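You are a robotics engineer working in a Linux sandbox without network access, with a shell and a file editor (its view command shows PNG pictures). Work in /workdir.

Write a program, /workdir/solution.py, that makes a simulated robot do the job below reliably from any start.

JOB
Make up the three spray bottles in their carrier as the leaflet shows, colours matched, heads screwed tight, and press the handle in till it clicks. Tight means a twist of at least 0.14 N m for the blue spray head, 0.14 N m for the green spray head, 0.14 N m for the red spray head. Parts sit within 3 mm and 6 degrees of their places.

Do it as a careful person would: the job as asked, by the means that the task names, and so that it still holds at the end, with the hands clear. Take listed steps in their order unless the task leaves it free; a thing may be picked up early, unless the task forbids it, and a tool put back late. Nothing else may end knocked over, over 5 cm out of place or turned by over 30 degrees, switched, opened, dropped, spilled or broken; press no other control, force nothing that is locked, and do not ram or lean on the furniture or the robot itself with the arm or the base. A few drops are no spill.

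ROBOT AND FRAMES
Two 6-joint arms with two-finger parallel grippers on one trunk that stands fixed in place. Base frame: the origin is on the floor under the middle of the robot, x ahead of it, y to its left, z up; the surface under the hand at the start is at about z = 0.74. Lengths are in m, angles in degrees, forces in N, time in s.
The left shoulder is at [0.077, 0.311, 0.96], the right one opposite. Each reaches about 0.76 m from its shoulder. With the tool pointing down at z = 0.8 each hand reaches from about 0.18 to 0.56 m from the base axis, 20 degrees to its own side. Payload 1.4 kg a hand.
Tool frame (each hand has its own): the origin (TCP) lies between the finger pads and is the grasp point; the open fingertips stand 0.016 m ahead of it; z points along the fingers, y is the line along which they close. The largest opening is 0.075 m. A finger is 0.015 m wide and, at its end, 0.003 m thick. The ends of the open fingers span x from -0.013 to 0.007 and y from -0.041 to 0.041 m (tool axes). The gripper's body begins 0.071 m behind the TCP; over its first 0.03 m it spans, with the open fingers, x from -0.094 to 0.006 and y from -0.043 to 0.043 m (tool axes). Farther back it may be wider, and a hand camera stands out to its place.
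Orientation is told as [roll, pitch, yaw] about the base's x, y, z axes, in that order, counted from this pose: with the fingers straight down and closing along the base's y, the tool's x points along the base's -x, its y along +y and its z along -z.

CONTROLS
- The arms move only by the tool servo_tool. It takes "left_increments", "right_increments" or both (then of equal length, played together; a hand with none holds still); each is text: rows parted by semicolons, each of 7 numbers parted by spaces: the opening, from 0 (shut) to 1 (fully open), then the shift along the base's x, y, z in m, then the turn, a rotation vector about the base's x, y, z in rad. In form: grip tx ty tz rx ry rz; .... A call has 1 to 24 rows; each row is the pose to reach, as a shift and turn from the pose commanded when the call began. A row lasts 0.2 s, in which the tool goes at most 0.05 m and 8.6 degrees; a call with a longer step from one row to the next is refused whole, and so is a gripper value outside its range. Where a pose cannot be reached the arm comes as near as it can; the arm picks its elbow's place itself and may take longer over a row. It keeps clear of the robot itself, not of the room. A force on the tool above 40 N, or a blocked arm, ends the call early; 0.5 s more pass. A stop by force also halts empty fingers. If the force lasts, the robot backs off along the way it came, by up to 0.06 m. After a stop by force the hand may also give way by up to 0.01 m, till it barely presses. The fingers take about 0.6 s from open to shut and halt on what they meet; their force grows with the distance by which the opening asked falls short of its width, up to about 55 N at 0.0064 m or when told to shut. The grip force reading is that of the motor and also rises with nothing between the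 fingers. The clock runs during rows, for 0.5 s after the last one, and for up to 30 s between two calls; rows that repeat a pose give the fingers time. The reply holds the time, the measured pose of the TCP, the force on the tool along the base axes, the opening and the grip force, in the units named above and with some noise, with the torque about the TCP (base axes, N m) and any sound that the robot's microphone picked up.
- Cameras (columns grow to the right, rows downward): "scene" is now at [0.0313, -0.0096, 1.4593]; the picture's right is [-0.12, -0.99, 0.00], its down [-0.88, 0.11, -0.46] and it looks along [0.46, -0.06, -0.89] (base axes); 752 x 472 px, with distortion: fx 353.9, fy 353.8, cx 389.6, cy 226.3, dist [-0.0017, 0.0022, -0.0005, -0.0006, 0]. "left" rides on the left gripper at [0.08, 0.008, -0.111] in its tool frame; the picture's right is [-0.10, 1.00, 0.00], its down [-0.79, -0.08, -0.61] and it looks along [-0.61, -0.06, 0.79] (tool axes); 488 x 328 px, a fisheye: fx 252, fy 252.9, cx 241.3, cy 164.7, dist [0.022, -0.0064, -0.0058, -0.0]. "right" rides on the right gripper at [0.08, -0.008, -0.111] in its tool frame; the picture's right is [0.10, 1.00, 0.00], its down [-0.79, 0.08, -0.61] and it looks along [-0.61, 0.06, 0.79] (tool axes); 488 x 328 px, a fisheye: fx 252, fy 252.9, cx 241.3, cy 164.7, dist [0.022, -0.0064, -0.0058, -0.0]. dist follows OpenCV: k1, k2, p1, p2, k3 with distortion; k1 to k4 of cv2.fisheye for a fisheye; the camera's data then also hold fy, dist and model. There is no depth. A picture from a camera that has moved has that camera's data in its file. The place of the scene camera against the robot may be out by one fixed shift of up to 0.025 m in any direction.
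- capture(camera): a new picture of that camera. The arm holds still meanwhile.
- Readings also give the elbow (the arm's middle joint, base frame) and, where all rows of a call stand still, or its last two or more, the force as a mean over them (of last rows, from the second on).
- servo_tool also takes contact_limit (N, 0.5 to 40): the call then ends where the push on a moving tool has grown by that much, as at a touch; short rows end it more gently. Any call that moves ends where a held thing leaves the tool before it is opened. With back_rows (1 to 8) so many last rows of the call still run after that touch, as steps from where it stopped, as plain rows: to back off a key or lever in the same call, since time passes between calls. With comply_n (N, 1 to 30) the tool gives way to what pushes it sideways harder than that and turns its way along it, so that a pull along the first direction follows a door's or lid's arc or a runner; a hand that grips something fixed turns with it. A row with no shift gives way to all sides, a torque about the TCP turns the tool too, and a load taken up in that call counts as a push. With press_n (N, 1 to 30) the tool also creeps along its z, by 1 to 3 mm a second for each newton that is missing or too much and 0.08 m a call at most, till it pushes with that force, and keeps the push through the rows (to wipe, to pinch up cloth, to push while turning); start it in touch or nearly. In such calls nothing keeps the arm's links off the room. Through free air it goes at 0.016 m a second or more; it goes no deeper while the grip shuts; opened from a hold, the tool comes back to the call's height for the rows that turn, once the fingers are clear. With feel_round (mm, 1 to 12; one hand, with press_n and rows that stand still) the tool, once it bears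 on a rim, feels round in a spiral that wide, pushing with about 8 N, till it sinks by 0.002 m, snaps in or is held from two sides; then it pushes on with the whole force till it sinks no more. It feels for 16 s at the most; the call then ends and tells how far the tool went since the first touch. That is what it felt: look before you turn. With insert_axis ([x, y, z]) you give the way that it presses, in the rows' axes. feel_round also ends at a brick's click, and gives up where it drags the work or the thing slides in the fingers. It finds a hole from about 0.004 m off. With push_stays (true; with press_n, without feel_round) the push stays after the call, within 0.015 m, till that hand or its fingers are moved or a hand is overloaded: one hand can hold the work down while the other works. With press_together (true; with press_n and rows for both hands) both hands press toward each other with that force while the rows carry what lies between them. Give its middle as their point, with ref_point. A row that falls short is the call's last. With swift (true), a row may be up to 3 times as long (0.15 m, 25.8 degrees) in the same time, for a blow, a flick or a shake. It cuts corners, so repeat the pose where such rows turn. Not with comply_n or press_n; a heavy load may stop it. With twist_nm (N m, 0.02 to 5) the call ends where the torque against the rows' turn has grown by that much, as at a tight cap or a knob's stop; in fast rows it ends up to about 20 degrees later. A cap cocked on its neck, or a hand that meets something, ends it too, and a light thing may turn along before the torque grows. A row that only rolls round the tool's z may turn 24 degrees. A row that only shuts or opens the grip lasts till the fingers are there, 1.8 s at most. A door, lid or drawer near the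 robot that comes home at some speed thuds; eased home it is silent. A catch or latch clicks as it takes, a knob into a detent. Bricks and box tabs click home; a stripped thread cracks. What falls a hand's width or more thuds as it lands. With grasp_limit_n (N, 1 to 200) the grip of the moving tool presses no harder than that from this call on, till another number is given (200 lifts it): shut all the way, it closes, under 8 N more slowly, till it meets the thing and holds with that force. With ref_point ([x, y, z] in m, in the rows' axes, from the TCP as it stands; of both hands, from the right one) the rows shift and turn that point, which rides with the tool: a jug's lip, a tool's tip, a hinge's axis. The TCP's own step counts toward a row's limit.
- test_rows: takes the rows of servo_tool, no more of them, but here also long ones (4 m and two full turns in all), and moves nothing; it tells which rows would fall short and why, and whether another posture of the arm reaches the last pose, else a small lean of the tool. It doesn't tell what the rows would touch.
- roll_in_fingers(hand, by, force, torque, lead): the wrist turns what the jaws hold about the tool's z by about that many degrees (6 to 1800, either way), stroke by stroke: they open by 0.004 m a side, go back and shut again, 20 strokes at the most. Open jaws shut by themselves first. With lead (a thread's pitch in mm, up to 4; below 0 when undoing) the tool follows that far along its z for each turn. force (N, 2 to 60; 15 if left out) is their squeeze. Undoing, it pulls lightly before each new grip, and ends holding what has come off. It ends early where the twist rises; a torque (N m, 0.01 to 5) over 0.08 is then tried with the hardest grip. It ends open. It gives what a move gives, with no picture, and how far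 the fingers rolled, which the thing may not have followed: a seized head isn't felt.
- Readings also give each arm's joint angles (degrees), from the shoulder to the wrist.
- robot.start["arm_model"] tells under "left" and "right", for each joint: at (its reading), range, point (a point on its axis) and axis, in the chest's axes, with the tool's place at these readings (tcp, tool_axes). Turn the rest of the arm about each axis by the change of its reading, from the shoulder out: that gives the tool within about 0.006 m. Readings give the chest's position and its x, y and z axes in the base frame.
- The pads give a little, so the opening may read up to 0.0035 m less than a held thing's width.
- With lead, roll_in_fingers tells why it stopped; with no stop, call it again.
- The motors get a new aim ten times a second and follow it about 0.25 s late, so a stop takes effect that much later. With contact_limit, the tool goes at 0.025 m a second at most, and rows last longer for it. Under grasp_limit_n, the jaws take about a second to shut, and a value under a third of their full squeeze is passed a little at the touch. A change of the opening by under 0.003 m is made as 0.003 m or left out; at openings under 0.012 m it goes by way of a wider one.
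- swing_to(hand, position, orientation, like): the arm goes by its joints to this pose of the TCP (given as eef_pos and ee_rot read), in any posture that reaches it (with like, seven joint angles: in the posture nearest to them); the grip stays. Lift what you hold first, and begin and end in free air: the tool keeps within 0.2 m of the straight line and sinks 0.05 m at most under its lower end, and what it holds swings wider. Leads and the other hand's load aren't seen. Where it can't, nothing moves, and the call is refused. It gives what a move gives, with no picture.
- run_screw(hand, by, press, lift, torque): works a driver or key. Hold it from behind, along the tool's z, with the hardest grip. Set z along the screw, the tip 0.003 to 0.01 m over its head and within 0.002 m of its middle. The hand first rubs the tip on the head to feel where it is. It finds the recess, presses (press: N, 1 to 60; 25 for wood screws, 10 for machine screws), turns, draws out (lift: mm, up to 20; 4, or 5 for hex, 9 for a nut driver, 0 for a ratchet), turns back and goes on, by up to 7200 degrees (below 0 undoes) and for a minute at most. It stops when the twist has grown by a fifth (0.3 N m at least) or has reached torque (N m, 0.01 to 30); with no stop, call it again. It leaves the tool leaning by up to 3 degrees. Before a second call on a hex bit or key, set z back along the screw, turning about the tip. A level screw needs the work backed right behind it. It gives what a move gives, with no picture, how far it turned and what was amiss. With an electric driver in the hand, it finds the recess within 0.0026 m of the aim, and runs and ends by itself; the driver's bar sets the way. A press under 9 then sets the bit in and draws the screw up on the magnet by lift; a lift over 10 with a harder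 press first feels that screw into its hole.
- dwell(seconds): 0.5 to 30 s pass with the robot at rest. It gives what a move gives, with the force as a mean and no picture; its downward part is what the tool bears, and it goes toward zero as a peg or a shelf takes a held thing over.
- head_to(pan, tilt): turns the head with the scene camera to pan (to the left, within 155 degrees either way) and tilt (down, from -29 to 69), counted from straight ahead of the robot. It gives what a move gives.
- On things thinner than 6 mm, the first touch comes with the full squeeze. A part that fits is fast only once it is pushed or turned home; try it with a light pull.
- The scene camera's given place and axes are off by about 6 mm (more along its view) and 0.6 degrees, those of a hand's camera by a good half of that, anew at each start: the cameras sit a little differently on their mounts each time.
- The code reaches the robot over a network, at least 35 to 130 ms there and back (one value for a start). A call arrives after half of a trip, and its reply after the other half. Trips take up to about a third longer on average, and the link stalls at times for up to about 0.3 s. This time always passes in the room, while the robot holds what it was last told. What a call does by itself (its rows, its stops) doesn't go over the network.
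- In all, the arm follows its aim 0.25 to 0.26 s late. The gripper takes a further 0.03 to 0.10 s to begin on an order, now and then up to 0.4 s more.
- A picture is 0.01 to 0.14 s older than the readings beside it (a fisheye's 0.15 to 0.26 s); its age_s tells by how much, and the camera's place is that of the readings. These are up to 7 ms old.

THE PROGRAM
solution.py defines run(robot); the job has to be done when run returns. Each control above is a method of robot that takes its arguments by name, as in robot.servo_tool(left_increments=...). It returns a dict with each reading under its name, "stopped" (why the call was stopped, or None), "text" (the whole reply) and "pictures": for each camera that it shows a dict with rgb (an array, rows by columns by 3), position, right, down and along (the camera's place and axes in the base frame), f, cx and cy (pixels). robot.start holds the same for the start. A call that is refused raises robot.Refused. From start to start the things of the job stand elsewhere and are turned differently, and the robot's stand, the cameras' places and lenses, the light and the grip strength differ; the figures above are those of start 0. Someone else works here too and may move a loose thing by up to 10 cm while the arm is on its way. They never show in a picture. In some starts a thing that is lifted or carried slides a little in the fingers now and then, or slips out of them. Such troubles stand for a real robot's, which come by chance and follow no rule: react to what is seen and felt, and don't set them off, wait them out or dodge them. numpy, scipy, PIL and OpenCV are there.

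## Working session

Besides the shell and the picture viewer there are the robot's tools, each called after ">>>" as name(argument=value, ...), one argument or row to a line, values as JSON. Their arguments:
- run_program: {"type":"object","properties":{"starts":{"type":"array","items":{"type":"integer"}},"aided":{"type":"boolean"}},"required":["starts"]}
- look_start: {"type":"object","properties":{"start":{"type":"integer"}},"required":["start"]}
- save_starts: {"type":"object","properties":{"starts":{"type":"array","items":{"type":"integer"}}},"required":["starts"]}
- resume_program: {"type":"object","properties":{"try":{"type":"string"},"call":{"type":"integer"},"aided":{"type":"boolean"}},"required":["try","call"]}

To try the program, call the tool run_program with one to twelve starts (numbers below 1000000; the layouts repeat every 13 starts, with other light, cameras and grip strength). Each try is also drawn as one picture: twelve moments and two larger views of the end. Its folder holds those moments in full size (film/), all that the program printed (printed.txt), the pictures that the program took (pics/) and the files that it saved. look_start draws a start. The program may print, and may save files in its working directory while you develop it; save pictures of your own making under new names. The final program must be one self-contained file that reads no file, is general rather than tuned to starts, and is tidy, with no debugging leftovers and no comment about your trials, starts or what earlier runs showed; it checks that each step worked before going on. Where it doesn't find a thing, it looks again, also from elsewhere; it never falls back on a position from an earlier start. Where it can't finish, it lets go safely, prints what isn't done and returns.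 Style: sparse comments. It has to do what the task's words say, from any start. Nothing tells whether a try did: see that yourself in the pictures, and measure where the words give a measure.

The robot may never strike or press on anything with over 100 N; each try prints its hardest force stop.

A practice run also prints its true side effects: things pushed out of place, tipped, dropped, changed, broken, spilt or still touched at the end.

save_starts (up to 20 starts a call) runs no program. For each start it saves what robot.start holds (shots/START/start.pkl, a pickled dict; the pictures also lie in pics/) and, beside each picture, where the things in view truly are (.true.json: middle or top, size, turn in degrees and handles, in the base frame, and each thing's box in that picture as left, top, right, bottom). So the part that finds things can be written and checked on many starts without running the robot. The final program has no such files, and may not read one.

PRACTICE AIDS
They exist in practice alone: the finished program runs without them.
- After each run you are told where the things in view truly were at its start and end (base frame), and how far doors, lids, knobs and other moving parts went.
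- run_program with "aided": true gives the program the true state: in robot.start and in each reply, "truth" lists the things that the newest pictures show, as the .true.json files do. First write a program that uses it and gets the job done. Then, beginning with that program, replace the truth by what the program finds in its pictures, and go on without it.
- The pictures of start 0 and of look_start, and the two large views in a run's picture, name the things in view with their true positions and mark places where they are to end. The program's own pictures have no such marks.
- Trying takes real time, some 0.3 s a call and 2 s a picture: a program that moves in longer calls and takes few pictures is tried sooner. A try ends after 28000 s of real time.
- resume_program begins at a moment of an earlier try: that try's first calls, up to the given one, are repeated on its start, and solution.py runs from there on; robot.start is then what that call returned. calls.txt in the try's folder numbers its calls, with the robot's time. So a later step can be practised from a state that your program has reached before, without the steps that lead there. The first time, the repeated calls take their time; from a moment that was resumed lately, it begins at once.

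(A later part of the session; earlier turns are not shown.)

```bash
cd /workdir/dev; cat src/55_grasps.py
```

```text
# ---------------------------------------------------------------- grasps, hand-overs and regrasps

APPROACH = shift(z=[0, -.015, -.03, -.05])
SPINS = rz(np.arange(0, 360, 10))
LIFTS = {'bottle': .05, 'ring': .04, 'tube': .06, 'head': .04, 'handle': .045}
HAND_OVER_COST, PUT_DOWN_COST, IMPROVISED_COST = 3.0, 3.5, 6.0
# The poses in which a part may be put down on the way.
STATIONS = {'bottle': SPINS, 'ring': np.r_[SPINS, SPINS @ OTHER_FACE],
            'head': np.concatenate([shift(z=z) @ SPINS[::3] @ rx(roll) for z, roll in ((0, 0), (.017, 98), (.017, -98))])}


def pick_path(kind, tools):
    return np.concatenate([shift(z=LIFTS[kind]) @ tools[:, None], tools[:, None] @ APPROACH], 1)


def pinch(x, z, tilt, depth):
    """The tool across y at a point of a part (mm), which lies depth mm ahead of the TCP."""
    return shift(x * MM, 0, z * MM) @ ry(-tilt) @ DOWN @ shift(z=-depth * MM)


def rim_pinch(floor, tilt):
    """A pinch on a low round rim, with the fingertips' lowest corner at floor."""
    return pinch(0, floor + 7 * abs(math.cos(tilt * DEG)) + 7 * abs(math.sin(tilt * DEG)), tilt, 9)


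# Each grasp: the tool's pose on the part, the width, the gap for each finger, a cost, and whether it will do for fitting.
def bottle_grasps():
    for tilt in range(-130, 131, 10):
        yield pinch(0, 121, tilt, 4), 25, 8, abs(tilt) / 150, True
    for z, tilt in product((40, 74), (*range(45, 136, 15), *range(-135, -44, 15))):
        yield pinch(0, z, tilt, 0), 52, 8, .8 + abs(abs(tilt) - 90) / 150, True


def ring_grasps():
    for face in (np.eye(4), OTHER_FACE):
        for tilt in range(-80, 81, 10):
            yield face @ rim_pinch(2.5, tilt), 39, 6, abs(tilt) / 100, True
        for side, roll, tilt in product((-1, 1), (-10, 0, 10), range(-40, 41, 10)):
            wall = shift(0, side * .0165, .005) @ rx(roll) @ shift(z=-.005)
            yield face @ wall @ rim_pinch(3 + abs(roll) / 8, tilt), 7, 5.5, .5 + abs(roll) / 20, False


def tube_grasps():
    for tilt in range(-80, 81, 10):
        yield rim_pinch(126.5, tilt), 12, 9, abs(tilt) / 150, True
    for z, tilt in product((65, 100), (*range(45, 136, 15), *range(-135, -44, 15))):
        yield pinch(0, z, tilt, 12), 6, 9, .5 + abs(abs(tilt) - 90) / 150, False


def head_grasps():
    for flip, tilt in product((0, 180), range(-120, 121, 10)):
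        yield shift(-.005) @ rz(flip) @ pinch(0, 53, tilt, 4), 24, 8, abs(tilt) / 200, True
    for spin, tilt in product(SPINS, range(-135, 136, 15)):
        yield spin @ rim_pinch(3, tilt), 33, 5.5, .3, True
    for spin, tilt in product(SPINS, range(-180, 180, 15)):
        yield spin @ pinch(0, 11, tilt, 11), 33, 3.6, 1.5, False
    for roll, tilt, (depth, gap) in product((-90, 90), range(-180, 180, 10), ((8, 6), (12, 4))):
        yield shift(.046, 0, .0563) @ rx(roll) @ pinch(0, 0, tilt, depth), 17.5, gap, depth / 5, False
        yield shift(z=.0335) @ rx(roll) @ pinch(0, 0, tilt, depth - 2), 67, 4, depth / 4, False
    for tilt in range(-180, 180, 15):
        for along in (0, -.006):
            yield shift(.0375, 0, .0115) @ ry(-26.6) @ shift(z=along) @ rz(90) @ pinch(0, 0, tilt, 9), 5, 6, 3, False
        for x, z, width in ((39, 8, 11.5), (-23, 57, 22), (30, 57, 19.5)):
            yield pinch(x, z, tilt, 9), width, 6, 2.5, False


def handle_grasps():
    for flip, x, roll, tilt in product((0, 180), (0, -22, 22), range(-90, 91, 15), range(-90, 91, 15)):
        cost = (abs(roll) + abs(tilt)) / 200 + abs(x) / 20
        yield rz(flip) @ shift(z=.21) @ rx(roll) @ pinch(x, 0, tilt, 3), 21, 8, cost, True
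    for spin, z, tilt in product(SPINS[::2], (120, 155, 183), (60, 75, 90, 105, -70, -90, -110)):
        yield spin @ pinch(0, z, tilt, 7), 14, 8, .6, True


class Grasps:
    """The ways to hold a kind of part."""

    def __init__(self, shape, options, round_part):
        poses, width, gap, cost, firm = map(np.array, zip(*options))
        width, opening = width * MM, (width + 2 * gap) * MM
        part = [Thing('part', 'part', shape, pose=np.eye(4))]
        free = clearance(moved(poses[:, None] @ APPROACH, hand_balls(opening)[:, None]), part).min(1)
        good = np.flatnonzero((free > .002) & (clearance(moved(poses, hand_balls(width)), part) > -.002))
        self.spins = SPINS if round_part else SPINS[:1]
        self.poses, self.closed = np.zeros((2, 0, 4, 4))
        self.width = self.opening = self.cost = self.firm = np.zeros(0, bool)
        self.add(*(values[good] for values in (poses, poses, width, opening, cost + np.exp(-free / .002) * 2, firm)))

    def add(self, poses, closed, *values):
        """closed is the tool's pose on the part once the pads have turned the part square to themselves."""
        self.poses, self.closed = (np.r_[old, (self.spins @ new[:, None]).reshape(-1, 4, 4)]
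                                   for old, new in ((self.poses, poses), (self.closed, closed)))
        self.width, self.opening, self.cost, self.firm = (
            np.r_[old, np.repeat(new, len(self.spins))]
            for old, new in zip((self.width, self.opening, self.cost, self.firm), values))

    def bent(self, index, bend):
        """Poses, closed poses and openings of grasps that are shifted and skewed; each bend lies within -1 to 1."""
        along, across, back, pitch, roll, yaw, wider = bend.T
        width, tip = self.width[index], shift(z=.011)
        skew = np.minimum(42, .3 / width)
        closed = self.poses[index] @ tip @ shift(along * .003, 0, back * .002 - .001) @ ry(pitch * 10)
        poses = closed @ rx(roll * skew) @ rz(yaw * skew) @ shift(y=across * .003)
        return poses @ inv(tip), closed @ inv(tip), np.minimum(self.opening[index] + .002 + wider * .007, FULL_OPENING)

    def improvise(self, arm, thing, obstacles):
        """Adds grasps that are bent till they get at a part in a tight spot."""
        rng = np.random.default_rng(len(self.poses))
        floors, others = split_floors(obstacles)
        usual = np.flatnonzero(self.cost < IMPROVISED_COST)
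        index = usual.repeat(np.maximum(1, (4000 * self.width[usual] ** -2 / (self.width[usual] ** -2).sum()).astype(int)))
        bend = rng.uniform(-1, 1, (len(index), 7))
        for _ in range(8):
            poses, closed, opening = self.bent(index, bend)
            q = arm.solve(pick_path(thing.kind, thing.pose @ poses))
            room = np.minimum((arm.freedom(q).min(1) - 2) * MM, .008)
            near = np.flatnonzero(room > -.006)
            for part in np.split(near, range(150, len(near), 150)) if len(near) else ():
                balls = arm.balls(q[part], opening[part, None])
                room[part] = np.min([room[part], clearance(balls, others, .01).min(1), 3 * clearance(balls, floors, .004).min(1),
                                     2 * clearance(balls[:, 1:], [thing], .005).min(1) - .002], 0)
            order = np.argsort(.0004 * norm(bend) - room)
            best = order[np.sort(np.unique(index[order], return_index=True)[1])[:40]]
            good = best[room[best] > .0012][:4]
            found = poses[good], closed[good], self.width[index[good]], opening[good]
            steps = rng.normal(size=(len(best), 14, 7)) * .35 * (np.arange(14) > 0)[:, None]
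            index, bend = index[best].repeat(14), np.clip(bend[best, None] + steps, -1, 1).reshape(-1, 7)
        self.add(*found, np.full(len(good), IMPROVISED_COST), np.zeros(len(good), bool))


GRASPS = {'bottle': Grasps(bottle_shape(RED), bottle_grasps(), True), 'ring': Grasps(ring_shape(RED), ring_grasps(), True),
          'tube': Grasps(TUBE, tube_grasps(), True), 'head': Grasps(head_shape(RED), head_grasps(), False),
          'handle': Grasps(HANDLE, handle_grasps(), False)}
NO_WAY = (np.inf, None)


def cheapest(cost, count):
    order = np.argsort(cost)[:count]
    return order[np.isfinite(cost[order])]


def best_of(*options):
    return min(options, key=lambda option: option[0])


class Plan:
    """Chooses hands and grasps that take a part along one of its entry paths (path, waypoint, 4, 4)."""

    def __init__(self, cell, thing, entries=np.zeros((0, 1, 4, 4)), tolls=0):
        self.cell, self.thing, self.entries, self.tolls = cell, thing, entries, tolls
        self.grasps, self.obstacles = GRASPS[thing.kind], cell.resting(thing)
        self.solids = split_floors(self.obstacles)[1]
        self.placing, self.direct_costs = {}, {}
        spins = len(self.grasps.spins)
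        for arm in cell.arms:
            costs = [(self.path_costs(arm, self.grasps.poses[i], i, entries) + tolls).min(initial=np.inf)
                     if self.grasps.firm[i] else np.inf for i in range(0, len(self.grasps.poses), spins)]
            self.placing[arm] = np.repeat(costs, spins)

    def path_costs(self, arm, grip, index, paths):
        tools = paths[:, ::-1] @ grip
        return rate(arm, np.concatenate([tools, tools[:, :1] @ APPROACH[2]], 1), self.grasps.opening[index], self.obstacles)

    def pick_costs(self, arm, pose, indices=slice(None)):
        tools = pick_path(self.thing.kind, pose @ self.grasps.poses[indices])
        return rate(arm, tools, self.grasps.opening[indices], self.obstacles) + self.grasps.cost[indices]

    def alike(self, index):
        poses, width = self.grasps.poses, self.grasps.width
        return (norm(poses[:, :3, 2] - poses[index, :3, 2]) < .45) & (width == width[index])

    def pick(self, pose, deep=False):
        """The cheapest (cost, arm, grasp) to take the part where it rests; deep allows one more step on the way."""
        costs = {arm: self.pick_costs(arm, pose) + self.cell.grudges(self.thing, arm) for arm in self.cell.arms}
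        totals = {arm: cost + self.placing[arm] for arm, cost in costs.items()}
        best = best_of(*((total.min(), arm, total.argmin()) for arm, total in totals.items()))
        for _, (arm, cost) in product(range(4), costs.items()):
            index = cost.argmin()
            if cost[index] < best[0] and not (deep and best[0] < np.inf):
                onward = self.onward(arm, self.grasps.closed[index], index, best[0] - cost[index], deep)
                best = best_of(best, (cost[index] + onward[0], arm, index))
                cost[self.alike(index)] = np.inf
        return best

    def onward(self, arm, grip, index, limit=np.inf, deep=False):
        """The cheapest (cost, action, details) for a part in a hand; dearer ways than limit are not sought."""
        best, taker, width = NO_WAY, self.cell.other(arm), self.grasps.width[index]
        if self.grasps.firm[index] and len(self.entries):
            cost = self.path_costs(arm, grip, index, self.entries) + self.tolls
            best = (cost.min(), 'insert', self.entries[cost.argmin()])
        if min(limit, best[0]) > HAND_OVER_COST + 1:
            best = best_of(best, self.hand_over(arm, grip, width, self.placing[taker]))
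        if min(limit, best[0]) > PUT_DOWN_COST + 2:
            best = best_of(best, self.put_down(arm, grip, index, self.direct_cost, 24))
        if deep and best[0] == np.inf:
            best = self.put_down(arm, grip, index, lambda rest: self.pick(rest)[0], 5)
        values = np.zeros(len(self.grasps.poses))
        for _ in range(6 if deep and best[0] == np.inf else 0):
            cost, *relay = self.hand_over(arm, grip, width, values)
            if cost < best[0]:
                best = best_of(best, (cost + self.onward(taker, self.grasps.poses[relay[2]], relay[2])[0], *relay))
                values[self.alike(relay[2])] = np.inf
        return best

    def free_places(self, arm, count=4):
        """Places on the board that have room and lie well for an arm, with a cost for each."""
        places = apply(self.cell.bench, grid(np.arange(-.21, .03, .02), np.arange(-.34, .35, .02), [0]).T)
        room = clearance(np.c_[places + [0, 0, .004], np.zeros(len(places))][:, None], self.solids, .11)
        cost = (.11 - room) * 12 + abs(norm((places - arm.base)[:, :2]) - .38) * 6
        cost[room < .04] = np.inf
        for _ in range(count):
            best = cost.argmin()
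            if cost[best] < np.inf:
                yield places[best], cost[best]
                cost[norm(places - places[best]) < .08] = np.inf

    def put_down(self, arm, grip, index, cost_from, count):
        """The cheapest way on by a rest on the board; cost_from rates a resting pose, count of them at most."""
        stations, options, best = STATIONS.get(self.thing.kind), [], NO_WAY
        for place, toll in self.free_places(arm) if stations is not None else ():
            paths = shift(z=[.04, 0]) @ (shift(*place) @ stations)[:, None]
            room = clearance(moved(paths, skin_balls(self.thing)), self.solids).min(1)
            costs = np.where(room > .012, self.path_costs(arm, grip, index, paths) + toll + PUT_DOWN_COST, np.inf)
            options += [(costs[i], paths[i]) for i in cheapest(costs, 1 if len(self.grasps.spins) > 1 else count // 2)]
        for cost, path in sorted(options, key=lambda option: option[0])[:count]:
            if cost + 1 < best[0]:
                best = best_of(best, (cost + cost_from(path[-1]), 'put down', path))
        return best

    def direct_cost(self, pose):
        if pose.tobytes() not in self.direct_costs:
            able = {arm: np.flatnonzero(np.isfinite(cost)) for arm, cost in self.placing.items()}
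            self.direct_costs[pose.tobytes()] = min(
                (self.pick_costs(arm, pose, some) + self.placing[arm][some]).min(initial=np.inf) for arm, some in able.items())
        return self.direct_costs[pose.tobytes()]

    def hands_apart(self, grip, width, indices):
        """Cost of taking the part by these grasps from a hand that holds it by grip."""
        grasps = self.grasps
        taking = moved(grasps.poses[indices, None] @ APPROACH[[0, 2]], hand_balls(grasps.opening[indices])[:, None])
        gap = separation(taking, moved(grip, hand_balls(width))).min(1)
        free = np.flatnonzero(gap > .003)
        leaving = moved(grip @ APPROACH[[0, 2]], hand_balls(width + .012)).reshape(-1, 4)
        holding = moved(grasps.poses[indices[free]], hand_balls(grasps.width[indices[free]]))
        gap[free] = np.minimum(gap[free], separation(holding, leaving))
        return np.where(gap > .003, 3 * np.exp(-np.maximum(gap, 0) / .005), np.inf)

    def hand_over(self, giver, grip, width, values):
        """The cheapest way on by the other hand, given what each of its grasps will cost from there on."""
        taker, grasps = self.cell.other(giver), self.grasps
        value = values + grasps.cost + self.cell.grudges(self.thing, taker)
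        indices = cheapest(value, 700)
        cost = value[indices] + self.hands_apart(grip, width, indices)
        indices, cost = indices[cheapest(cost, 150)], cost[cheapest(cost, 150)]
        meetings, ease = self.meetings(giver)
        meeting, lot = np.zeros((len(indices), 3), int), np.zeros((len(indices), 3))
        for i, index in enumerate(indices):
            freedom = taker.freedom(taker.solve(meetings @ (inv(grip) @ grasps.poses[index])))
            total = np.where(freedom > 6, ease + 1.5 * np.exp(-np.maximum(freedom, 0) / 12), np.inf)
            meeting[i] = np.argsort(total)[[0, 3, 12]]
            lot[i] = cost[i] + total[meeting[i]] + HAND_OVER_COST
        best = NO_WAY
        for flat in cheapest(lot.ravel(), 60):
            if lot.flat[flat] < best[0]:
                index, tool = indices[flat // 3], meetings[meeting.flat[flat]]
                best = best_of(best, (lot.flat[flat] + self.meeting_cost(giver, tool, grip, width, index), 'hand over', tool, index))
        return best

    def meetings(self, giver):
        """Tool poses over the board, between the arms, in which the giver may offer a part."""
        places = grid((.3, .36, .42, .48), (-.07, 0, .07), (.9, .96, 1.02)).T
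        room = clearance(np.c_[places, np.zeros(len(places))][:, None], self.obstacles, .12)
        short = np.maximum(-.22 - apply(inv(self.cell.bench), places)[:, 0], 0)
        cost = (.12 - room) * 30 + short * 20 + places @ [4, 0, 4] + abs(places[:, 1]) * 3
        chosen = np.argsort(cost)[[0, 1, 3, 6]]
        which, yaw, tilt, roll = grid(chosen, range(-60, 61, 15), range(0, 106, 15), range(-105, 106, 15))
        place = places[which.astype(int)]
        tools = shift(*place.T) @ rz(bearing(place - giver.base) + yaw) @ ry(-tilt) @ DOWN @ rz(roll)
        freedom = giver.freedom(giver.solve(tools))
        good = freedom > 8
        return tools[good], 1.5 * np.exp(-freedom[good] / 12) + cost[which.astype(int)][good] - cost.min()

    def meeting_cost(self, giver, tool, grip, width, index):
        taker, opening = self.cell.other(giver), self.grasps.opening[index]
        leaving, taking = tool @ APPROACH, tool @ inv(grip) @ self.grasps.poses[index] @ APPROACH
        cost = rate(giver, leaving[None], width + .012, self.obstacles)[0] + rate(taker, taking[None], opening, self.obstacles)[0]
        if cost < np.inf:
            one, two = giver.balls(giver.solve(tool), width), taker.balls(taker.solve(taking[0]), opening)
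            gap = min(separation(one[len(HAND):], two), separation(two[len(HAND):], one),
                      clearance(moved(tool @ inv(grip), skin_balls(self.thing)), self.obstacles))
            cost += 0 if gap > .028 else np.inf
        return cost
```

```bash
cd /workdir/dev; cat src/60_cell.py src/70_survey.py
```

```text
# ---------------------------------------------------------------- moving and looking

PARK = np.array([-50, -20, 108, 68, 90, -20.])
HEAD_AIM = (0, 56)
STRAIN_LEFT = np.array([.7, 1, .7, 0, .6, .4])  # the share of a joint's load that a stop leaves in its command


def row_sizes(poses):
    """Each step between tool poses as a share of the longest step that a row may take."""
    turned = ((poses[1:, :3, :3] * poses[:-1, :3, :3]).sum((1, 2)) - 1) / 2
    return np.maximum(norm(np.diff(poses[:, :3, 3], axis=0)) / .05, np.arccos(np.clip(turned, -1, 1)) / (8.6 * DEG))


class Cell:
    """The robot and what it knows of the things round it."""

    def __init__(self, robot):
        self.robot = robot
        self.arms = [Arm(side, robot.start) for side in ('left', 'right')]
        self.things = [Thing('trunk', 'fixture', TRUNK, pose=np.eye(4))]
        self.scene_error = np.eye(4)
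        self.heard = ''

    def other(self, arm):
        return self.arms[arm is self.arms[0]]

    def known(self, *skipped):
        return [t for t in self.things if t.pose is not None and t not in skipped]

    def holder(self, thing):
        return next((arm for arm in self.arms if arm.held is thing), None)

    def note(self, guess):
        guess.thing.move(guess.pose)
        arm = self.holder(guess.thing)
        if arm:
            arm.hold = inv(arm.pose) @ guess.pose

    def resting(self, *skipped):
        return self.known(*skipped, *(arm.held for arm in self.arms))

    def call(self, name, **options):
        try:
            reply = getattr(self.robot, name)(**options)
        except self.robot.Refused as refusal:
            raise Trouble(f'{name} was refused: {refusal}')
        self.heard += str(reply.get('heard', ''))
        for arm in self.arms if 't' in reply else ():
            arm.update(reply)
            if arm.held:
                arm.held.pose = arm.pose @ arm.hold
        return reply

    def send(self, arm, aims, **options):
        """Plays joint aims (as readings), one a row. Returns why the arm stopped short, if it did."""
        aims = [arm.solve(arm.command, arm.base), *aims]
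        if not np.isfinite(aims).all():
            raise Trouble(f'the {arm.side} hand cannot reach that far')
        sizes = row_sizes(arm.links(np.array(aims), arm.base)[5])
        aims = np.vstack([np.linspace(a, b, 2 + int(size * 1.03))[1:] for a, b, size in zip(aims, aims[1:], sizes)])
        poses = arm.links(aims, arm.base)[5]
        while len(poses):
            count = 24 if len(poses) <= 24 and row_sizes(poses).sum() < 19 else min(18, len(poses) - 6)
            part, poses = poses[:count], poses[count:]
            turns = Rotation.from_matrix(part[:, :3, :3] @ arm.command[:3, :3].T).as_rotvec()
            rows = np.c_[np.full(len(part), min(1, arm.jaws / FULL_OPENING)), part[:, :3, 3] - arm.command[:3, 3], turns]
            text = '; '.join(' '.join(f'{value:.5f}' for value in row) for row in rows)
            reply = self.call('servo_tool', **{arm.side + '_increments': text}, **options)
            arm.command = part[-1]
            stop = reply['stopped'] or next((key for key in reply if 'out of reach' in key), None)
            if stop:
                arm.command = read_pose(reply, arm.side)
                return stop
        return None

    def follow(self, arm, path, pace=1.0, rest=2, push=None, **options):
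        """Runs along a path of joint values, leading each joint by its friction and by the give under a push.

        push is a downward force (N) and the point of the tool that bears it."""
        path = np.vstack([np.linspace(a, b, 2 + int(travel(a, b) / 2))[:-1] for a, b in zip(path, path[1:])] + [path[-1]])
        effort = np.maximum(row_sizes(arm.tool(path)) / .87, abs(np.diff(path, axis=0)).max(1) / 12)
        effort = np.r_[0, np.cumsum(effort + 1e-9)] / pace
        speeds = np.ones(1)
        while speeds.sum() < effort[-1]:
            rank = np.arange(len(speeds) + 1)
            speeds = np.minimum(1, np.minimum(.5 * (rank + 1), .3 * (len(rank) - rank)))
        marks = np.cumsum(speeds) / speeds.sum() * effort[-1]
        steps = np.array([np.interp(marks, effort, column) for column in path.T]).T
        aims, last = [], path[0]
        for q in steps:
            moving = abs(q - last) > .04
            way = np.where(moving, np.sign(q - last), arm.way)
            arm.lag, arm.way, last = arm.lag + LEAD * (way - arm.way), way, np.where(moving, q, last)
            give = arm.levers(q, push[1])[:, 2] * push[0] * (1 / STIFFNESS + SAG) if push else 0
            aims.append(arm.readings_for(q) + arm.lag - give)
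        stop = self.send(arm, aims + aims[-1:] * rest, **options)
        if stop:
            arm.lag, arm.way = np.zeros(6), np.zeros(6)
            if push:
                strain = arm.levers(arm.q, np.zeros(3)) @ np.r_[arm.force, arm.torque] / STIFFNESS * STRAIN_LEFT
                arm.command = arm.links(arm.readings - strain, arm.base)[5]
            return stop
        for q in path:
            arm.play = np.where(abs(q - path[-1]) > .5, np.sign(q - path[-1]) * PLAY, arm.play)
        if rest and not push:
            arm.lag = np.clip(aims[-1] - arm.readings - arm.play, -1.2, 1.2)
        return None

    def gap_at(self, arm, q, opening, cap=.03):
        other = self.other(arm)
        balls, others = arm.balls(q, opening), other.balls(other.q, other.opening)
        if arm.held:
            balls = np.concatenate([balls, moved(arm.tool(q) @ arm.hold, skin_balls(arm.held))], -2)
        gap = clearance(balls, self.known(arm.held), cap)
        near = (cdist(balls[:, ::5, :3].reshape(-1, 3), others[::4, :3]).reshape(len(q), -1) < .16).any(1)
        gap[near] = np.minimum(gap[near], separation(padded(balls[near]), padded(others)))
        return np.min([gap, *((travel(q, bad) - 4) * MM for bad in arm.refused[-3:])], 0)

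    def route(self, arm, goal, width, margins=(.018, .007)):
        for margin in margins:
            path = find_route(arm, goal, lambda q: self.gap_at(arm, q, width, margin + .002), margin)
            if path is not None:
                return path
        return None

    def run_route(self, arm, path, opening, rest):
        if not arm.held:
            arm.jaws = opening
        arm.anchor()
        stop = self.follow(arm, path, .8 if arm.held else 1, rest)
        if stop:
            dense = np.vstack([np.linspace(a, b, 2 + int(travel(a, b))) for a, b in zip(path, path[1:])])
            arm.refused.append(dense[min(np.argmin(travel(dense, arm.q)) + 10, len(dense) - 1)])
            raise (OutOfBounds if 'out of reach' in stop else Trouble)(f'the {arm.side} arm stopped on its way: {stop}')

    def go(self, arm, goal, opening=FULL_OPENING, rest=4, **options):
        """Moves through free air to these joint values."""
        path = self.route(arm, goal, arm.opening if arm.held else max(opening, arm.opening), **options)
        if path is None:
            raise Trouble(f'the {arm.side} arm has no free way')
        self.run_route(arm, path, opening, rest)

    def slide(self, arm, goal, pace=.3, **options):
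        """Moves the tool in a straight line. Returns why it stopped short, if it did."""
        start = arm.pose
        change = twist_of(inv(start) @ goal)
        count = 2 + int(norm(change[:3]) / .01 + norm(change[3:]) / .06)
        path = arm.solve(np.array([start @ pose_of(change * part) for part in np.linspace(0, 1, count)]))
        if (arm.freedom(path[1:]) < min(-1.5, arm.freedom(path[0]))).any() or abs(np.diff(path, axis=0)).max() > 30:
            raise Trouble(f'the {arm.side} hand cannot reach that far')
        return self.follow(arm, path, pace, **options)

    def settle(self, arm, goal, point=None, tolerance=.0005):
        """Brings the tool to a pose, and with care a point (base frame) that is to ride with it."""
        point = goal[:3, 3] if point is None else point
        local = apply(inv(goal), point)
        for attempt in range(5):
            miss = point - apply(arm.pose, local)[0]
            turned = norm(twist_of(inv(arm.pose) @ goal)[3:]) / DEG
            if norm(miss * [1, 1, .4]) < tolerance and turned < .9:
                break
            stop = self.slide(arm, goal if turned > .7 else shift(*miss) @ arm.pose)
            if stop:
                raise Trouble(f'the {arm.side} hand met something: {stop}')

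    def withdraw(self, arm, tool):
        """Draws the hand back from a pose, along the straight way that leaves it most room."""
        ways = grid((.05, .035, .02, 0), (0, .02, .045), (0, -.03, .03), (0, -15, 15))
        back, up, aside, pitch = ways[:, :, None] * np.linspace(.15, 1, 9)
        paths = arm.solve(shift(z=up) @ tool @ shift(aside, 0, -back) @ ry(pitch))
        good = (arm.freedom(paths) > min(1, arm.freedom(arm.q))).all(1) & (abs(paths - arm.q) < 45).all((1, 2))
        if good.any():
            gaps = self.gap_at(arm, paths[good].reshape(-1, 6), arm.opening, .02).reshape(-1, 9)
            detour = norm((ways.T - [.05, 0, 0, 0]) * [1, 1, 1, .002])[good]
            best = np.argmax(np.minimum(gaps.min(1), .005) * 4 + gaps.mean(1) + gaps[:, -1] - .06 * detour)
            arm.anchor()
            self.follow(arm, np.vstack([arm.q, paths[good][best]]), .4, 3)

    def set_jaws(self, arm, opening, force=None):
        arm.jaws = opening
        options = {} if force is None else {'grasp_limit_n': force}
        self.send(arm, [arm.solve(arm.command, arm.base)] * (4 if force else 2), **options)

    def park(self, *arms):
        for arm in arms:
            if travel(arm.q, PARK) > 8:
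                self.go(arm, PARK, arm.jaws, rest=0)

    def snap(self, arm=None):
        """A view from a hand's camera, or from the scene camera."""
        name = arm.side if arm else 'scene'
        picture = self.call('capture', camera=name)['pictures'][name]
        balls = np.vstack([each.balls(each.q, each.opening) for each in self.arms])
        if arm:
            return View(picture, arm.pose @ arm.mount, HAND_VIEW_NOISE, balls)
        return View(picture, self.scene_error @ picture_pose(picture), SCENE_VIEW_NOISE, balls)

    def look(self, arm, points, seen=(), skipped=(), avoid=()):
        """The view of these points that adds most to the views seen; the arm keeps clear of the balls to avoid."""
        middle, other = points.mean(0), self.other(arm)
        q = viewpoints(arm, middle, (.17, .22, .29, .38, .5))
        eyes = (arm.tool(q) @ arm.mount)[:, :3, 3]
        scene, balls = [(t.shape, t.pose) for t in self.known(*skipped)], other.balls(other.q, other.opening)
        share = np.mean([in_sight(point, eyes, scene, balls) for point in points], 0)
        known = 3 * np.eye(3) + sum(told(view.pose[:3, 3] - middle) for view in seen)
        cost = travel(q, arm.q) / 300 - np.log(np.linalg.det(known + told(eyes - middle) * share[:, None, None] ** 2))
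        cost[share <= .3 * share.max(initial=0)] = np.inf
        width, failures = arm.opening if arm.held else FULL_OPENING, 0
        for some in np.array_split(cheapest(cost, 400), 20):
            some = some[self.gap_at(arm, q[some], width) > .022] if len(some) else some
            for goal in q[some]:
                if all(separation(arm.balls(goal, width), keep) > .025 for keep in avoid) and failures < 4:
                    path = self.route(arm, goal, width)
                    failures += path is None
                    if path is not None:
                        try:
                            self.run_route(arm, path, FULL_OPENING, 4)
                            return self.snap(arm)
                        except OutOfBounds:
                            failures += 1
        return None


# ---------------------------------------------------------------- finding things

def marks(thing, count=10):
    """Some points spread over a thing."""
    skin = thing.shape.skin
    return apply(thing.pose, skin[np.linspace(0, len(skin) - 1, count).astype(int)] * .8 + thing.shape.centre * .2)


class Survey(Cell):
    """Finds the bench, the carrier and the parts, and keeps track of them."""

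    def __init__(self, robot):
        super().__init__(robot)
        self.bench = None
        self.carrier = Thing('carrier', 'carrier', CARRIER)
        self.bottles, self.heads, self.rings = (
            {colour: Thing(f'{word} {kind}', kind, build(colour), colour) for colour, word in COLOURS.items()}
            for kind, build in (('bottle', bottle_shape), ('head', head_shape), ('ring', ring_shape)))
        self.tubes = [Thing(f'dip tube {i + 1}', 'tube', TUBE) for i in range(3)]
        self.handle = Thing('handle', 'handle', HANDLE)
        self.coloured = [*self.bottles.values(), *self.heads.values(), *self.rings.values()]
        self.fixtures = [Thing(name, 'fixture', Shape(*pieces, step=6)) for name, pieces in FIXTURES.items()]
        self.fixtures += [Thing(name, 'fixture', Shape((UNKNOWN, corners), step=500)) for name, corners in SURROUNDINGS.items()]
        self.things += [self.carrier, *self.coloured, *self.tubes, self.handle, *self.fixtures]

    def on_bench(self, place):
        depth, across, _ = apply(inv(self.bench), place)[0]
        return -.36 < depth < .27 and -.62 < across < .6 and (depth < .075 or abs(across - .03) > .2)

    def first_look(self):
        for arm in self.arms:
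            stop = self.follow(arm, np.array([arm.q, np.r_[arm.q[0], PARK[1:4], arm.q[4:]], PARK]), rest=0)
            if stop:
                raise Trouble(f'the {arm.side} arm could not draw back: {stop}')
        for pan, tilt in (HEAD_AIM, (0, 48), (-15, 56), (15, 56), (0, 64)):
            self.call('head_to', pan=pan, tilt=tilt)
            self.call('dwell', seconds=.5)
            self.scene_error = np.eye(4)
            view = self.snap()
            guess = detect_carrier(self.carrier, view, [])
            if guess and guess.score > .6:
                level = shift(*guess.pose[:3, 3]) @ rz(bearing(guess.pose[:3, 0]))
                pose = fit([Guess(self.carrier, level, spread(30, (.01, .01, 5)))], [view], [], .01)[0].pose
                self.scene_error = shift(z=BOARD_TOP - pose[2, 3])
                self.carrier.pose, view.pose = self.scene_error @ pose, self.scene_error @ view.pose
                if self.find_bench(view):
                    return view
        raise Trouble('the carrier and its bench were not found')

    def find_bench(self, view):
        guess = detect_bench(view, self.carrier)
        self.bench = shift(*guess.pose[:2, 3], BOARD_TOP) @ rz(bearing(guess.pose[:3, 0]))
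        for fixture in self.fixtures:
            fixture.pose = self.bench
        for thing, place in zip(self.tubes + [self.handle], TUBE_PLACES + [HANDLE_PLACE]):
            thing.pose = self.bench @ place
        return guess.score > .5

    def calibrate_arms(self):
        """Learns how far the readings of each arm are off, from views of the carrier."""
        sightings, middle = [], self.carrier.pose[:3, 3] + [0, 0, .04]
        for arm in self.arms:
            q = viewpoints(arm, middle, (.22, .28, .36))
            q = q[self.gap_at(arm, q, FULL_OPENING, cap=.06) > .055]
            for goal in telling_views(arm, q, self.carrier.pose, 14):
                self.go(arm, goal, margins=(.05, .035))
                view = self.snap(arm)
                guess = detect_carrier(self.carrier, view, self.known())
                if guess and guess.score > .6:
                    sightings.append((arm, arm.readings + arm.play, view.pose, guess))
            self.go(arm, PARK, rest=0, margins=(.05, .035))
        misses, self.carrier.pose = calibrate(sightings, self.carrier.pose)
        return all(sum(miss < 6 for miss, seen in zip(misses, sightings) if seen[0] is arm) >= 10 for arm in self.arms)

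    def align_scene(self):
        view = self.snap()
        guess = detect_carrier(self.carrier, view, [])
        if not guess or guess.score < .6:
            return False
        frame = self.carrier.pose @ shift(z=.04)
        level = shift(*guess.pose[:3, 3]) @ rz(bearing(guess.pose[:3, 0]))
        pose = fit([Guess(self.carrier, level, spread(30, (.01, .01, 5)))], [view], [], .01)[0].pose
        change = self.carrier.pose @ inv(pose)
        if norm(apply(change, frame[:3, 3])[0] - frame[:3, 3]) > .03:
            return False
        self.scene_error, view.pose = change @ self.scene_error, change @ view.pose
        self.find_bench(view)
        self.scan(view)
        return True

    def outline(self, thing, view):
        return Outline(view, thing.shape, thing.pose, [(t.shape, t.pose) for t in self.known(thing)])

    def scan(self, view):
        """Follows the loose coloured parts in a view, and seeks those that are missing."""
        loose = [t for t in self.coloured if t.seat is None and not self.holder(t)]
        for thing in loose:
            if thing.pose is not None:
                outline = self.outline(thing, view)
                if outline.share > .5 and outline.match(.006)[0] < .35:
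                    thing.pose = None
        for thing in loose:
            if thing.pose is None:
                guess = self.seek(thing, view)
                thing.pose = guess and guess.pose

    def seek(self, thing, view, allowed=None):
        others = self.resting(thing)
        for guess in detect(thing, view, self.known(), allowed or self.on_bench):
            solid = [t for t in others if t.name not in (*FLOORS, 'rack')]
            if guess.score > .45 and guess.support > 15 and clearance(moved(guess.pose, skin_balls(thing)), solid) > -.009:
                return guess
        return None

    def prepare(self):
        for _ in range(3):
            self.scan(self.first_look())
            if self.calibrate_arms() and self.align_scene():
                return
            for thing in self.things[1:]:
                thing.pose = None
        raise Trouble('the arms could not be calibrated')

    def refresh(self):
        """Draws the arms back and follows up on whatever has been moved."""
        self.park(*self.arms)
        view = self.snap()
        self.check_carrier(view)
        self.scan(view)

    def check_carrier(self, view):
        outline = self.outline(self.carrier, view)
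        if outline.share > .1 and outline.match(.008)[0] < .55 * outline.trust:
            self.track_carrier(view)

    def track_carrier(self, view):
        carrier, found = self.carrier, []
        middle = carrier.centre
        for yaw in range(-60, 61, 10):
            pose = carrier.pose @ rz(yaw)
            riders = [(t.shape, pose @ inv(carrier.pose) @ t.pose) for t in carrier.riders]
            score, offset = Outline(view, CARRIER, pose, riders).match(.12)
            found.append((score, shift(*(on_level(view, view.pixels(middle[None])[0] + offset, middle[2]) - middle)) @ pose))
        old, guesses = carrier.pose, []
        for _, pose in sorted(found, key=lambda item: -item[0])[:4]:
            carrier.move(pose)
            guesses += fit([Guess(carrier, pose, spread((20, 20, 1), (.1, .1, 8)))], [view], self.known(), .012, (7, 5, 4, 3, 2, 2))
        best = max(guesses, key=lambda guess: guess.score)
        carrier.move(best.pose if best.score > .45 else old)

    def nearest_arm(self, place):
        return min(self.arms, key=lambda arm: norm(place - arm.base))

    def resting_guess(self, thing, pose):
        sigma = RESTS[thing.kind][2] if thing.kind in RESTS else spread((8, 8, 2), (2, 2, 8))
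        return Guess(thing, pose, sigma, shift(*apply(pose, thing.shape.centre)[0]))

    def search(self, thing):
        """Looks all over the bench for a part, with the hands' cameras."""
        for depth, across in sorted(product((-.15, .05), (-.42, -.2, 0, .2, .42)), key=lambda at: at[1] * (thing.kind != 'head' and -1 or 1)):
            place = apply(self.bench, np.array([depth, across, .03]))
            arm = self.nearest_arm(place[0])
            self.park(self.other(arm))
            view = self.look(arm, place + box((-.06, .06), (-.06, .06), (0,)))
            guess = view and self.seek(thing, view)
            if guess:
                return self.note(guess)
        raise Trouble(f'the {thing.name} was not found')

    def close_views(self, thing, *also):
        """Two views of a thing, and of what else is to show with it."""
        arm, views = self.nearest_arm(thing.centre), []
        points = np.vstack([marks(thing), *(marks(other, 5) for other in also)])
        self.park(self.other(arm))
        for _ in range(2):
            views += filter(None, [self.look(arm, points, views, [thing, *also])])
        if not views:
            raise Trouble(f'the {thing.name} cannot be seen')
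        return views

    def locate(self, thing):
        """Measures a resting part and its neighbours in two close views, which it returns."""
        if thing.pose is None:
            self.search(thing)
        centre, views, poses = thing.centre, self.close_views(thing), [thing.pose]
        if thing.kind in RESTS:
            poses += [g.pose for g in detect(thing, views[0], self.known(), lambda place: norm(place - centre) < .13)]
        if thing.kind == 'bottle':
            poses += [pose @ shift(z=.098) @ rx(180) for pose in poses[:2] if lean(pose) > 45]
        best = max((fit([self.resting_guess(thing, pose)], views, self.known(), .015, (7, 5, 4, 3, 2, 2))[0] for pose in poses),
                   key=lambda guess: guess.score)
        if best.score < .45:
            thing.pose = None
            raise Trouble(f'the {thing.name} is not where it was')
        self.note(best)
        for other in self.resting(thing):
            if other.kind in GRASPS and other.seat is None and norm(other.centre - centre) < .2:
                guess = fit([self.resting_guess(other, other.pose)], views, self.known(), .012)[0]
                if guess.score > .55 and guess.support > 60:
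                    self.note(guess)
        return views
```

```bash
cd /workdir/dev; cat src/80_handling.py src/50_planning.py
```

```text
# ---------------------------------------------------------------- taking and placing

GRIP_FORCES = {'bottle': 25, 'ring': 18, 'tube': 20, 'head': 40, 'handle': 45}
# For each kind: its seated height in the frame of what takes it; and over that, the heights at which it
# hovers, may first touch and is let go.
SEATS = {'bottle': (0, .052, .035, .0005), 'ring': (.105, .04, .028, .007), 'tube': (.011, .135, .122, .0015),
         'head': (.123, .037, .0125, -.001), 'handle': (.011, .045, .029, .004)}
PECKS = [(0, 0), *((radius * math.cos(a * DEG), radius * math.sin(a * DEG))
                   for radius, angles in ((1, (0, 120, 240, 60, 180, 300)), (1.8, (30, 150, 270, 90, 210, 330))) for a in angles)]


def seat_pose(thing, seat):
    return seat.pose @ (WELLS[thing.colour] if thing.kind == 'bottle' else shift(z=SEATS[thing.kind][0]))


def turned_like(place, pose):
    """The pose at a place, with the turn about z and the side up that another pose has."""
    local = inv(place) @ pose
    return place @ rz(bearing(local[:3, 0])) @ (np.eye(4) if local[2, 2] > 0 else OTHER_FACE)


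class Handling(Survey):
    """Takes parts, passes them on and sets them in their places."""

    def __init__(self, robot):
        super().__init__(robot)
        self.failed = []

    def grudges(self, thing, arm):
        """Extra cost of the grasps that are like those that have failed on a part where it is."""
        poses = GRASPS[thing.kind].poses
        return sum(2.0 * (norm(poses[:, :3, 2] - grip[:3, 2]) < .3) for was, place, by, grip in self.failed
                   if was is thing and by is arm and (self.holder(thing) or norm(place - thing.centre) < .015))

    def held_guess(self, arm, pitch=0):
        tool = arm.pose
        return Guess(arm.held, tool @ ry(pitch) @ arm.hold, spread((3, .6, 3), (3, 7, 3)), tool)

    def seat_guess(self, seat):
        sigma = spread((6, 6, 2), (.3, .3, 3)) if seat is self.carrier else spread((4, 4, 2), (1.5, 1.5, .5))
        return Guess(seat, seat.pose, sigma)

    def measure_hold(self, arm, views, seat=None):
        """Finds how a part sits in the fingers, and with it where its seat is."""
        best = None
        for pitch in (0, -18, 18, -40, 40):
            guesses = [self.held_guess(arm, pitch)] + ([self.seat_guess(seat)] if seat else [])
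            fit(guesses, views, self.known(), .006 if best is None else .015, (7, 5, 4, 3, 2, 2, 2))
            if best is None or guesses[0].score > best[0].score + .03:
                best = guesses
            if best[0].score > .65:
                break
        for guess in best:
            if not guess.borne_out:
                raise Trouble(f'the {guess.thing.name} is not seen where it should be')
        for guess in best:
            self.note(guess)

    def confirm(self, arm, thing, views):
        """Looks once more at a part that the hand is about to take."""
        sigma = spread((2.5, 2.5, 1.2), (.5, .5, 6)) if thing.seat else spread(2.5, 1.5)
        view = self.snap(arm)
        outline = self.outline(thing, view)
        if outline.share > .3 and outline.match(.007)[0] < .3 * outline.trust:
            raise Trouble(f'the {thing.name} has moved')
        for earlier in views:
            earlier.noise = OTHER_VIEW_NOISE
        guess = fit([Guess(thing, thing.pose, sigma, shift(*thing.centre))], [view, *views], self.known(), .005)[0]
        self.note(guess)

    def close_in(self, arm, thing, index, views=(), force=None, upright=False):
        """Brings a hand round a part and shuts it."""
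        grasps = GRASPS[thing.kind]

        def grip():
            return (turned_like(shift(*thing.pose[:3, 3]), thing.pose) if upright else thing.pose) @ grasps.poses[index]

        self.failed.append((thing, thing.centre, arm, grasps.poses[index]))
        self.go(arm, arm.solve(grip() @ APPROACH[-1]), grasps.opening[index])
        self.confirm(arm, thing, views)
        self.settle(arm, grip() @ APPROACH[-1], tolerance=.003)
        stop = self.slide(arm, grip(), contact_limit=9)
        if not stop:
            self.settle(arm, grip(), tolerance=.001)
            self.set_jaws(arm, 0, force or GRIP_FORCES[thing.kind])
        if stop or not -.005 < arm.opening - grasps.width[index] < .004:
            self.let_go(arm, grasps.opening[index])
            raise Trouble(f'the {arm.side} hand did not get hold of the {thing.name}')
        self.failed.pop()
        giver = self.holder(thing)
        if giver:
            giver.held = None
        arm.held, arm.grasp = thing, index
        arm.hold = shift(y=-(inv(arm.pose) @ grip())[1, 3]) @ inv(arm.pose) @ grip() @ inv(grasps.closed[index])

    def let_go(self, arm, opening=None):
        opening, tool = opening or GRASPS[arm.held.kind].opening[arm.grasp], arm.pose
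        arm.held = None
        self.set_jaws(arm, opening)
        self.withdraw(arm, tool)

    def pick(self, arm, thing, index, views):
        self.park(self.other(arm))
        self.close_in(arm, thing, index, views)
        stop = self.slide(arm, shift(z=LIFTS[thing.kind]) @ arm.pose, rest=4)
        if stop:
            raise Trouble(f'the {thing.name} could not be lifted: {stop}')
        self.measure_hold(arm, [self.snap(arm)])

    def observe(self, arm, points, count, skipped, avoid=()):
        """Views of a held part from its own hand and from the other one."""
        views = []
        for _ in range(count):
            views += filter(None, [self.look(self.other(arm), points, views, skipped, avoid)])
        for view in views:
            view.noise = OTHER_VIEW_NOISE
        return [self.snap(arm), *views]

    def hand_over(self, giver, tool, index):
        thing, taker, width = giver.held, self.other(giver), giver.opening
        self.park(taker)
        self.go(giver, giver.solve(tool))
        views = self.observe(giver, marks(thing), 1, [thing])
        self.measure_hold(giver, views)
        self.close_in(taker, thing, index, views)
        self.let_go(giver, min(width + .014, FULL_OPENING))
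        self.park(giver)
        self.measure_hold(taker, [self.snap(taker)])

    def put_down(self, arm, path):
        self.park(self.other(arm))
        self.go(arm, arm.solve(path[0] @ inv(arm.hold)))
        self.measure_hold(arm, [self.snap(arm)])
        self.slide(arm, shift(z=.008) @ path[-1] @ inv(arm.hold))
        self.slide(arm, shift(z=-.002) @ path[-1] @ inv(arm.hold), contact_limit=4)
        self.let_go(arm)

    def insert(self, arm, seat, path):
        """Lines a held part up over its seat and lowers it in."""
        thing = arm.held
        _, hover, touch, last = SEATS[thing.kind]

        def at(height, aside=(0, 0)):
            return turned_like(seat_pose(thing, seat) @ shift(*aside, height), path[-1])

        def height():
            return (inv(at(0)) @ thing.pose)[2, 3] * np.sign(path[-1][2, 2])

        def bring(pose, tolerance):
            self.settle(arm, pose @ inv(arm.hold), pose[:3, 3], tolerance)

        self.park(self.other(arm))
        self.go(arm, arm.solve(path[0] @ inv(arm.hold)))
        bring(at(hover), .002)
        tools = arm.solve(at(last) @ inv(arm.hold) @ APPROACH[[0, 2]])
        avoid = [arm.balls(q, arm.opening + .015) for q in tools if np.isfinite(q).all()]
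        points = apply(at(0), box((-.008, .008), (-.008, .008), (touch + .003, hover + .006)))
        for _ in range(3):
            self.measure_hold(arm, self.observe(arm, points, 2, [thing, *seat.riders * (seat.kind == 'bottle')], avoid), seat)
            miss = twist_of(inv(at(hover)) @ thing.pose)
            if norm(miss[:2]) < .006 and norm(miss[3:5]) < 4 * DEG:
                break
            bring(at(hover), .001)
        for peck in PECKS[:13 if thing.kind == 'handle' else 4]:
            aside = np.array(peck) * (.0008 if thing.kind == 'handle' else .0015)
            bring(at(touch + .004, aside), .0005)
            self.slide(arm, at(touch - .007, aside) @ inv(arm.hold), .15, contact_limit=6)
            if height() < touch - .0035:
                self.slide(arm, at(last) @ inv(arm.hold), .3, contact_limit=7)
                if height() < last + .005:
                    return
            self.slide(arm, at(touch + .006, aside) @ inv(arm.hold))
        bring(at(hover), .002)
        raise Trouble(f'the {thing.name} does not go in')

    def check_seated(self, thing, seat, views):
        """Whether a part that was let go sits in its place; if so it rides with its seat from now on."""
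        place = turned_like(seat_pose(thing, seat), thing.pose)
        trials = [fit([Guess(thing, pose, spread(4, (5, 5, 5 if thing.kind in ('head', 'handle') else .5))), self.seat_guess(seat)],
                      views, self.known(), .004) for pose in (place, thing.pose)]
        guess, under = max(trials, key=lambda trial: trial[0].score)
        if not guess.borne_out:
            return False
        if under.borne_out:
            self.note(under)
        self.note(guess)
        miss = twist_of(inv(turned_like(seat_pose(thing, seat), thing.pose)) @ thing.pose)
        if norm(miss[:2]) > .005 or abs(miss[2]) > .004 or norm(miss[3:5]) > 7 * DEG:
            return False
        thing.seat = seat
        seat.riders.append(thing)
        return True


# ---------------------------------------------------------------- clearance and routes

def clearance(balls, things, cap=.03):
    """The least gap between each set of balls and the things, up to cap."""
    flat = balls.reshape(-1, 4)
    x, y, z, radius = np.ascontiguousarray(flat.T)
    gap, reach = np.full(len(flat), cap), radius + cap
    for thing in things:
        corners = apply(thing.pose, thing.shape.corners)
        low, high = corners.min(0), corners.max(0)
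        near = np.flatnonzero((z - reach < high[2]) & (y + reach > low[1]) & (y - reach < high[1])
                              & (x + reach > low[0]) & (x - reach < high[0]))
        for part in np.split(near, range(8000, len(near), 8000)) if len(near) else ():
            distance = thing.shape.distance(apply(inv(thing.pose), flat[part, :3]))
            gap[part] = np.minimum(gap[part], distance - radius[part])
    return gap.reshape(balls.shape[:-1]).min(-1)


def separation(balls, others):
    """The least gap between each set of balls and one other set."""
    flat = balls.reshape((-1,) + balls.shape[-2:])
    gaps = [(cdist(one[:, :3], others[:, :3]) - one[:, 3:] - others[:, 3]).min() for one in flat]
    return np.array(gaps).reshape(balls.shape[:-2])


def split_floors(things):
    return [t for t in things if t.name in FLOORS], [t for t in things if t.name not in FLOORS]


def skin_balls(thing):
    return np.c_[thing.shape.skin, np.full(len(thing.shape.skin), MM)]


def travel(a, b):
    return norm((a - b) * [1.3, 1, 1, .7, .7, .5])


def find_route(arm, goal, gap_at, margin):
    """Joint waypoints from where the arm is to goal; gap_at rates joint values."""
    ends = np.array([arm.q, goal])
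    end_tools, end_gaps = arm.tool(ends), gap_at(ends)

    def free(path):
        tools = arm.tool(path)[:, None]
        away = norm(tools[..., :3, 3] - end_tools[:, :3, 3]) + .05 * norm(tools[..., :3, 0] - end_tools[:, :3, 0])
        return gap_at(path) >= np.minimum(margin, (np.minimum(end_gaps - .0015, end_gaps * .7) + .15 * away).min(1))

    def passable(a, b):
        length = travel(a, b)
        first = np.arange(.35, min(5, length), .35) / length
        shares = np.r_[first, np.linspace(0, 1, 3 + int(length / 1.3))[1:-1], 1 - first]
        return free(a + shares[:, None] * (b - a)).all()

    if passable(*ends):
        return ends
    rng = np.random.default_rng(0)
    tools = arm.tool(np.linspace(*ends, 5))
    lifted = [arm.solve(shift(z=up) @ tools @ shift(z=-back)) for up, back in product((0, .04, .09, .15), (0, .04, .1))]
    scattered = ends[0] + rng.random((200, 1)) * (goal - ends[0]) + rng.normal(size=(200, 6)) * [15, 20, 20, 25, 20, 25]
    beside = ends[np.arange(60) % 2] + rng.normal(size=(60, 6)) * [4, 6, 6, 10, 8, 8]
    nodes = np.vstack(lifted[1:] + [np.linspace(*ends, 3) * [1, 0, 0, 0, 1, 1] + PARK * [0, 1, 1, 1, 0, 0], beside, scattered])
    nodes = nodes[arm.freedom(nodes) > 1]
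    nodes = np.vstack([ends, nodes[free(nodes)][:120]])
    lengths = travel(nodes[:, None], nodes) + 5
    lengths[0, 1] = lengths[1, 0] = np.inf
    checked = set()
    for _ in range(400):
        previous = dijkstra(lengths, indices=1, return_predecessors=True)[1]
        if previous[0] < 0:
            break
        chain = [0]
        while chain[-1] != 1:
            chain.append(previous[chain[-1]])
        for a, b in zip(chain, chain[1:]):
            if (a, b) not in checked and not passable(nodes[a], nodes[b]):
                lengths[a, b] = lengths[b, a] = np.inf
                break
            checked.add((a, b))
        else:
            return nodes[chain]
    return None


def rate(arm, tools, opening, things):
    """Cost of tool paths (path, waypoint, 4, 4); infinite where out of reach or in collision."""
    good, q = np.arange(len(tools)), np.zeros(tools.shape[:2] + (6,))
    freedom, gap = np.full(len(tools), 99.0), np.full(len(tools), .02)
    for step in range(tools.shape[1]):
        q[good, step] = arm.solve(tools[good, step])
        freedom[good] = np.minimum(freedom[good], arm.freedom(q[good, step]))
        good = good[freedom[good] > 2.5]
    good = good[(abs(np.diff(q[good], axis=1)) < 60).all((1, 2))]
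    opening = np.broadcast_to(opening, len(tools))
    floors, others = split_floors(things)
    for step in range(tools.shape[1]):
        for part in np.split(good, range(500, len(good), 500)) if len(good) else ():
            balls = arm.balls(q[part, step], opening[part])
            gap[part] = np.min([gap[part], clearance(balls, others, .02), 4 * clearance(balls, floors, .005)], 0)
        good = good[gap[good] > .001]
    cost = np.full(len(tools), np.inf)
    cost[good] = 4 * np.exp(-gap[good] / .004) + 1.5 * np.exp(-freedom[good] / 8)
    return cost


def viewpoints(arm, target, distances):
    """Joint values from which the hand's camera looks at a point, past the fingertips."""
    yaw, tilt, roll, distance = grid(range(-80, 81, 20), range(-15, 91, 15), range(-90, 91, 45), distances)
    aim = arm.mount[:3, 3] + distance[:, None] * [-math.sin(22 * DEG), 0, math.cos(22 * DEG)]
    q = arm.solve(shift(*target) @ rz(bearing(target - arm.base) + yaw) @ ry(-tilt) @ DOWN @ rz(roll) @ shift(*-aim.T))
    return q[arm.freedom(q) > 6]


def in_sight(point, eyes, scene, balls):
    rays = eyes - point
    offsets = balls[:, :3] - point
    along = np.clip(unit(rays) @ offsets.T, 0, norm(rays)[:, None])
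    past_robot = (norm(offsets) ** 2 - along ** 2 > balls[:, 3] ** 2).all(1)
    return past_robot & (first_hits(point, rays, scene)[0] > 1)


def told(ray):
    """The information that a view along a ray gives on a position."""
    way = unit(ray)
    return (np.eye(3) - way[..., None] * way[..., None, :]) / (norm(ray) ** 2)[..., None, None]


def telling_views(arm, q, carrier_pose, count):
    """Of these joint values, those whose views of the carrier say most about the arm's errors, in a short tour."""
    def seen(errors):
        camera = shift(*errors[6:9]) @ arm.tool(q + errors[:6]) @ arm.mount @ pose_of(errors[9:])
        return inv(camera) @ carrier_pose

    plain = seen(np.zeros(15))
    size = np.maximum(norm(plain[:, :3, 3]) / .25, 1)[:, None, None]
    jacobian = np.stack([twist_of(inv(plain) @ seen(step)) for step in np.diag(Arm.ERRORS) * .01], -1) * 100
    jacobian /= spread(.8, .25)[:, None] * size
    information, chosen = np.eye(15), []
    for _ in range(count):
        totals = information + np.swapaxes(jacobian, 1, 2) @ jacobian
        doubt = np.einsum('nij,ij->n', np.linalg.inv(totals), 1e-3 * np.diag([0] * 9 + [8e3] * 3 + [0] * 3)
                          + np.einsum('nki,nkj->ij', jacobian, jacobian) / len(q) / 20)
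        doubt[chosen] = np.inf
        chosen.append(np.argmin(doubt))
        information = totals[chosen[-1]]
    tour = [arm.q]
    while chosen:
        tour.append(q[chosen.pop(np.argmin(travel(q[chosen], tour[-1])))])
    return tour[1:]
```

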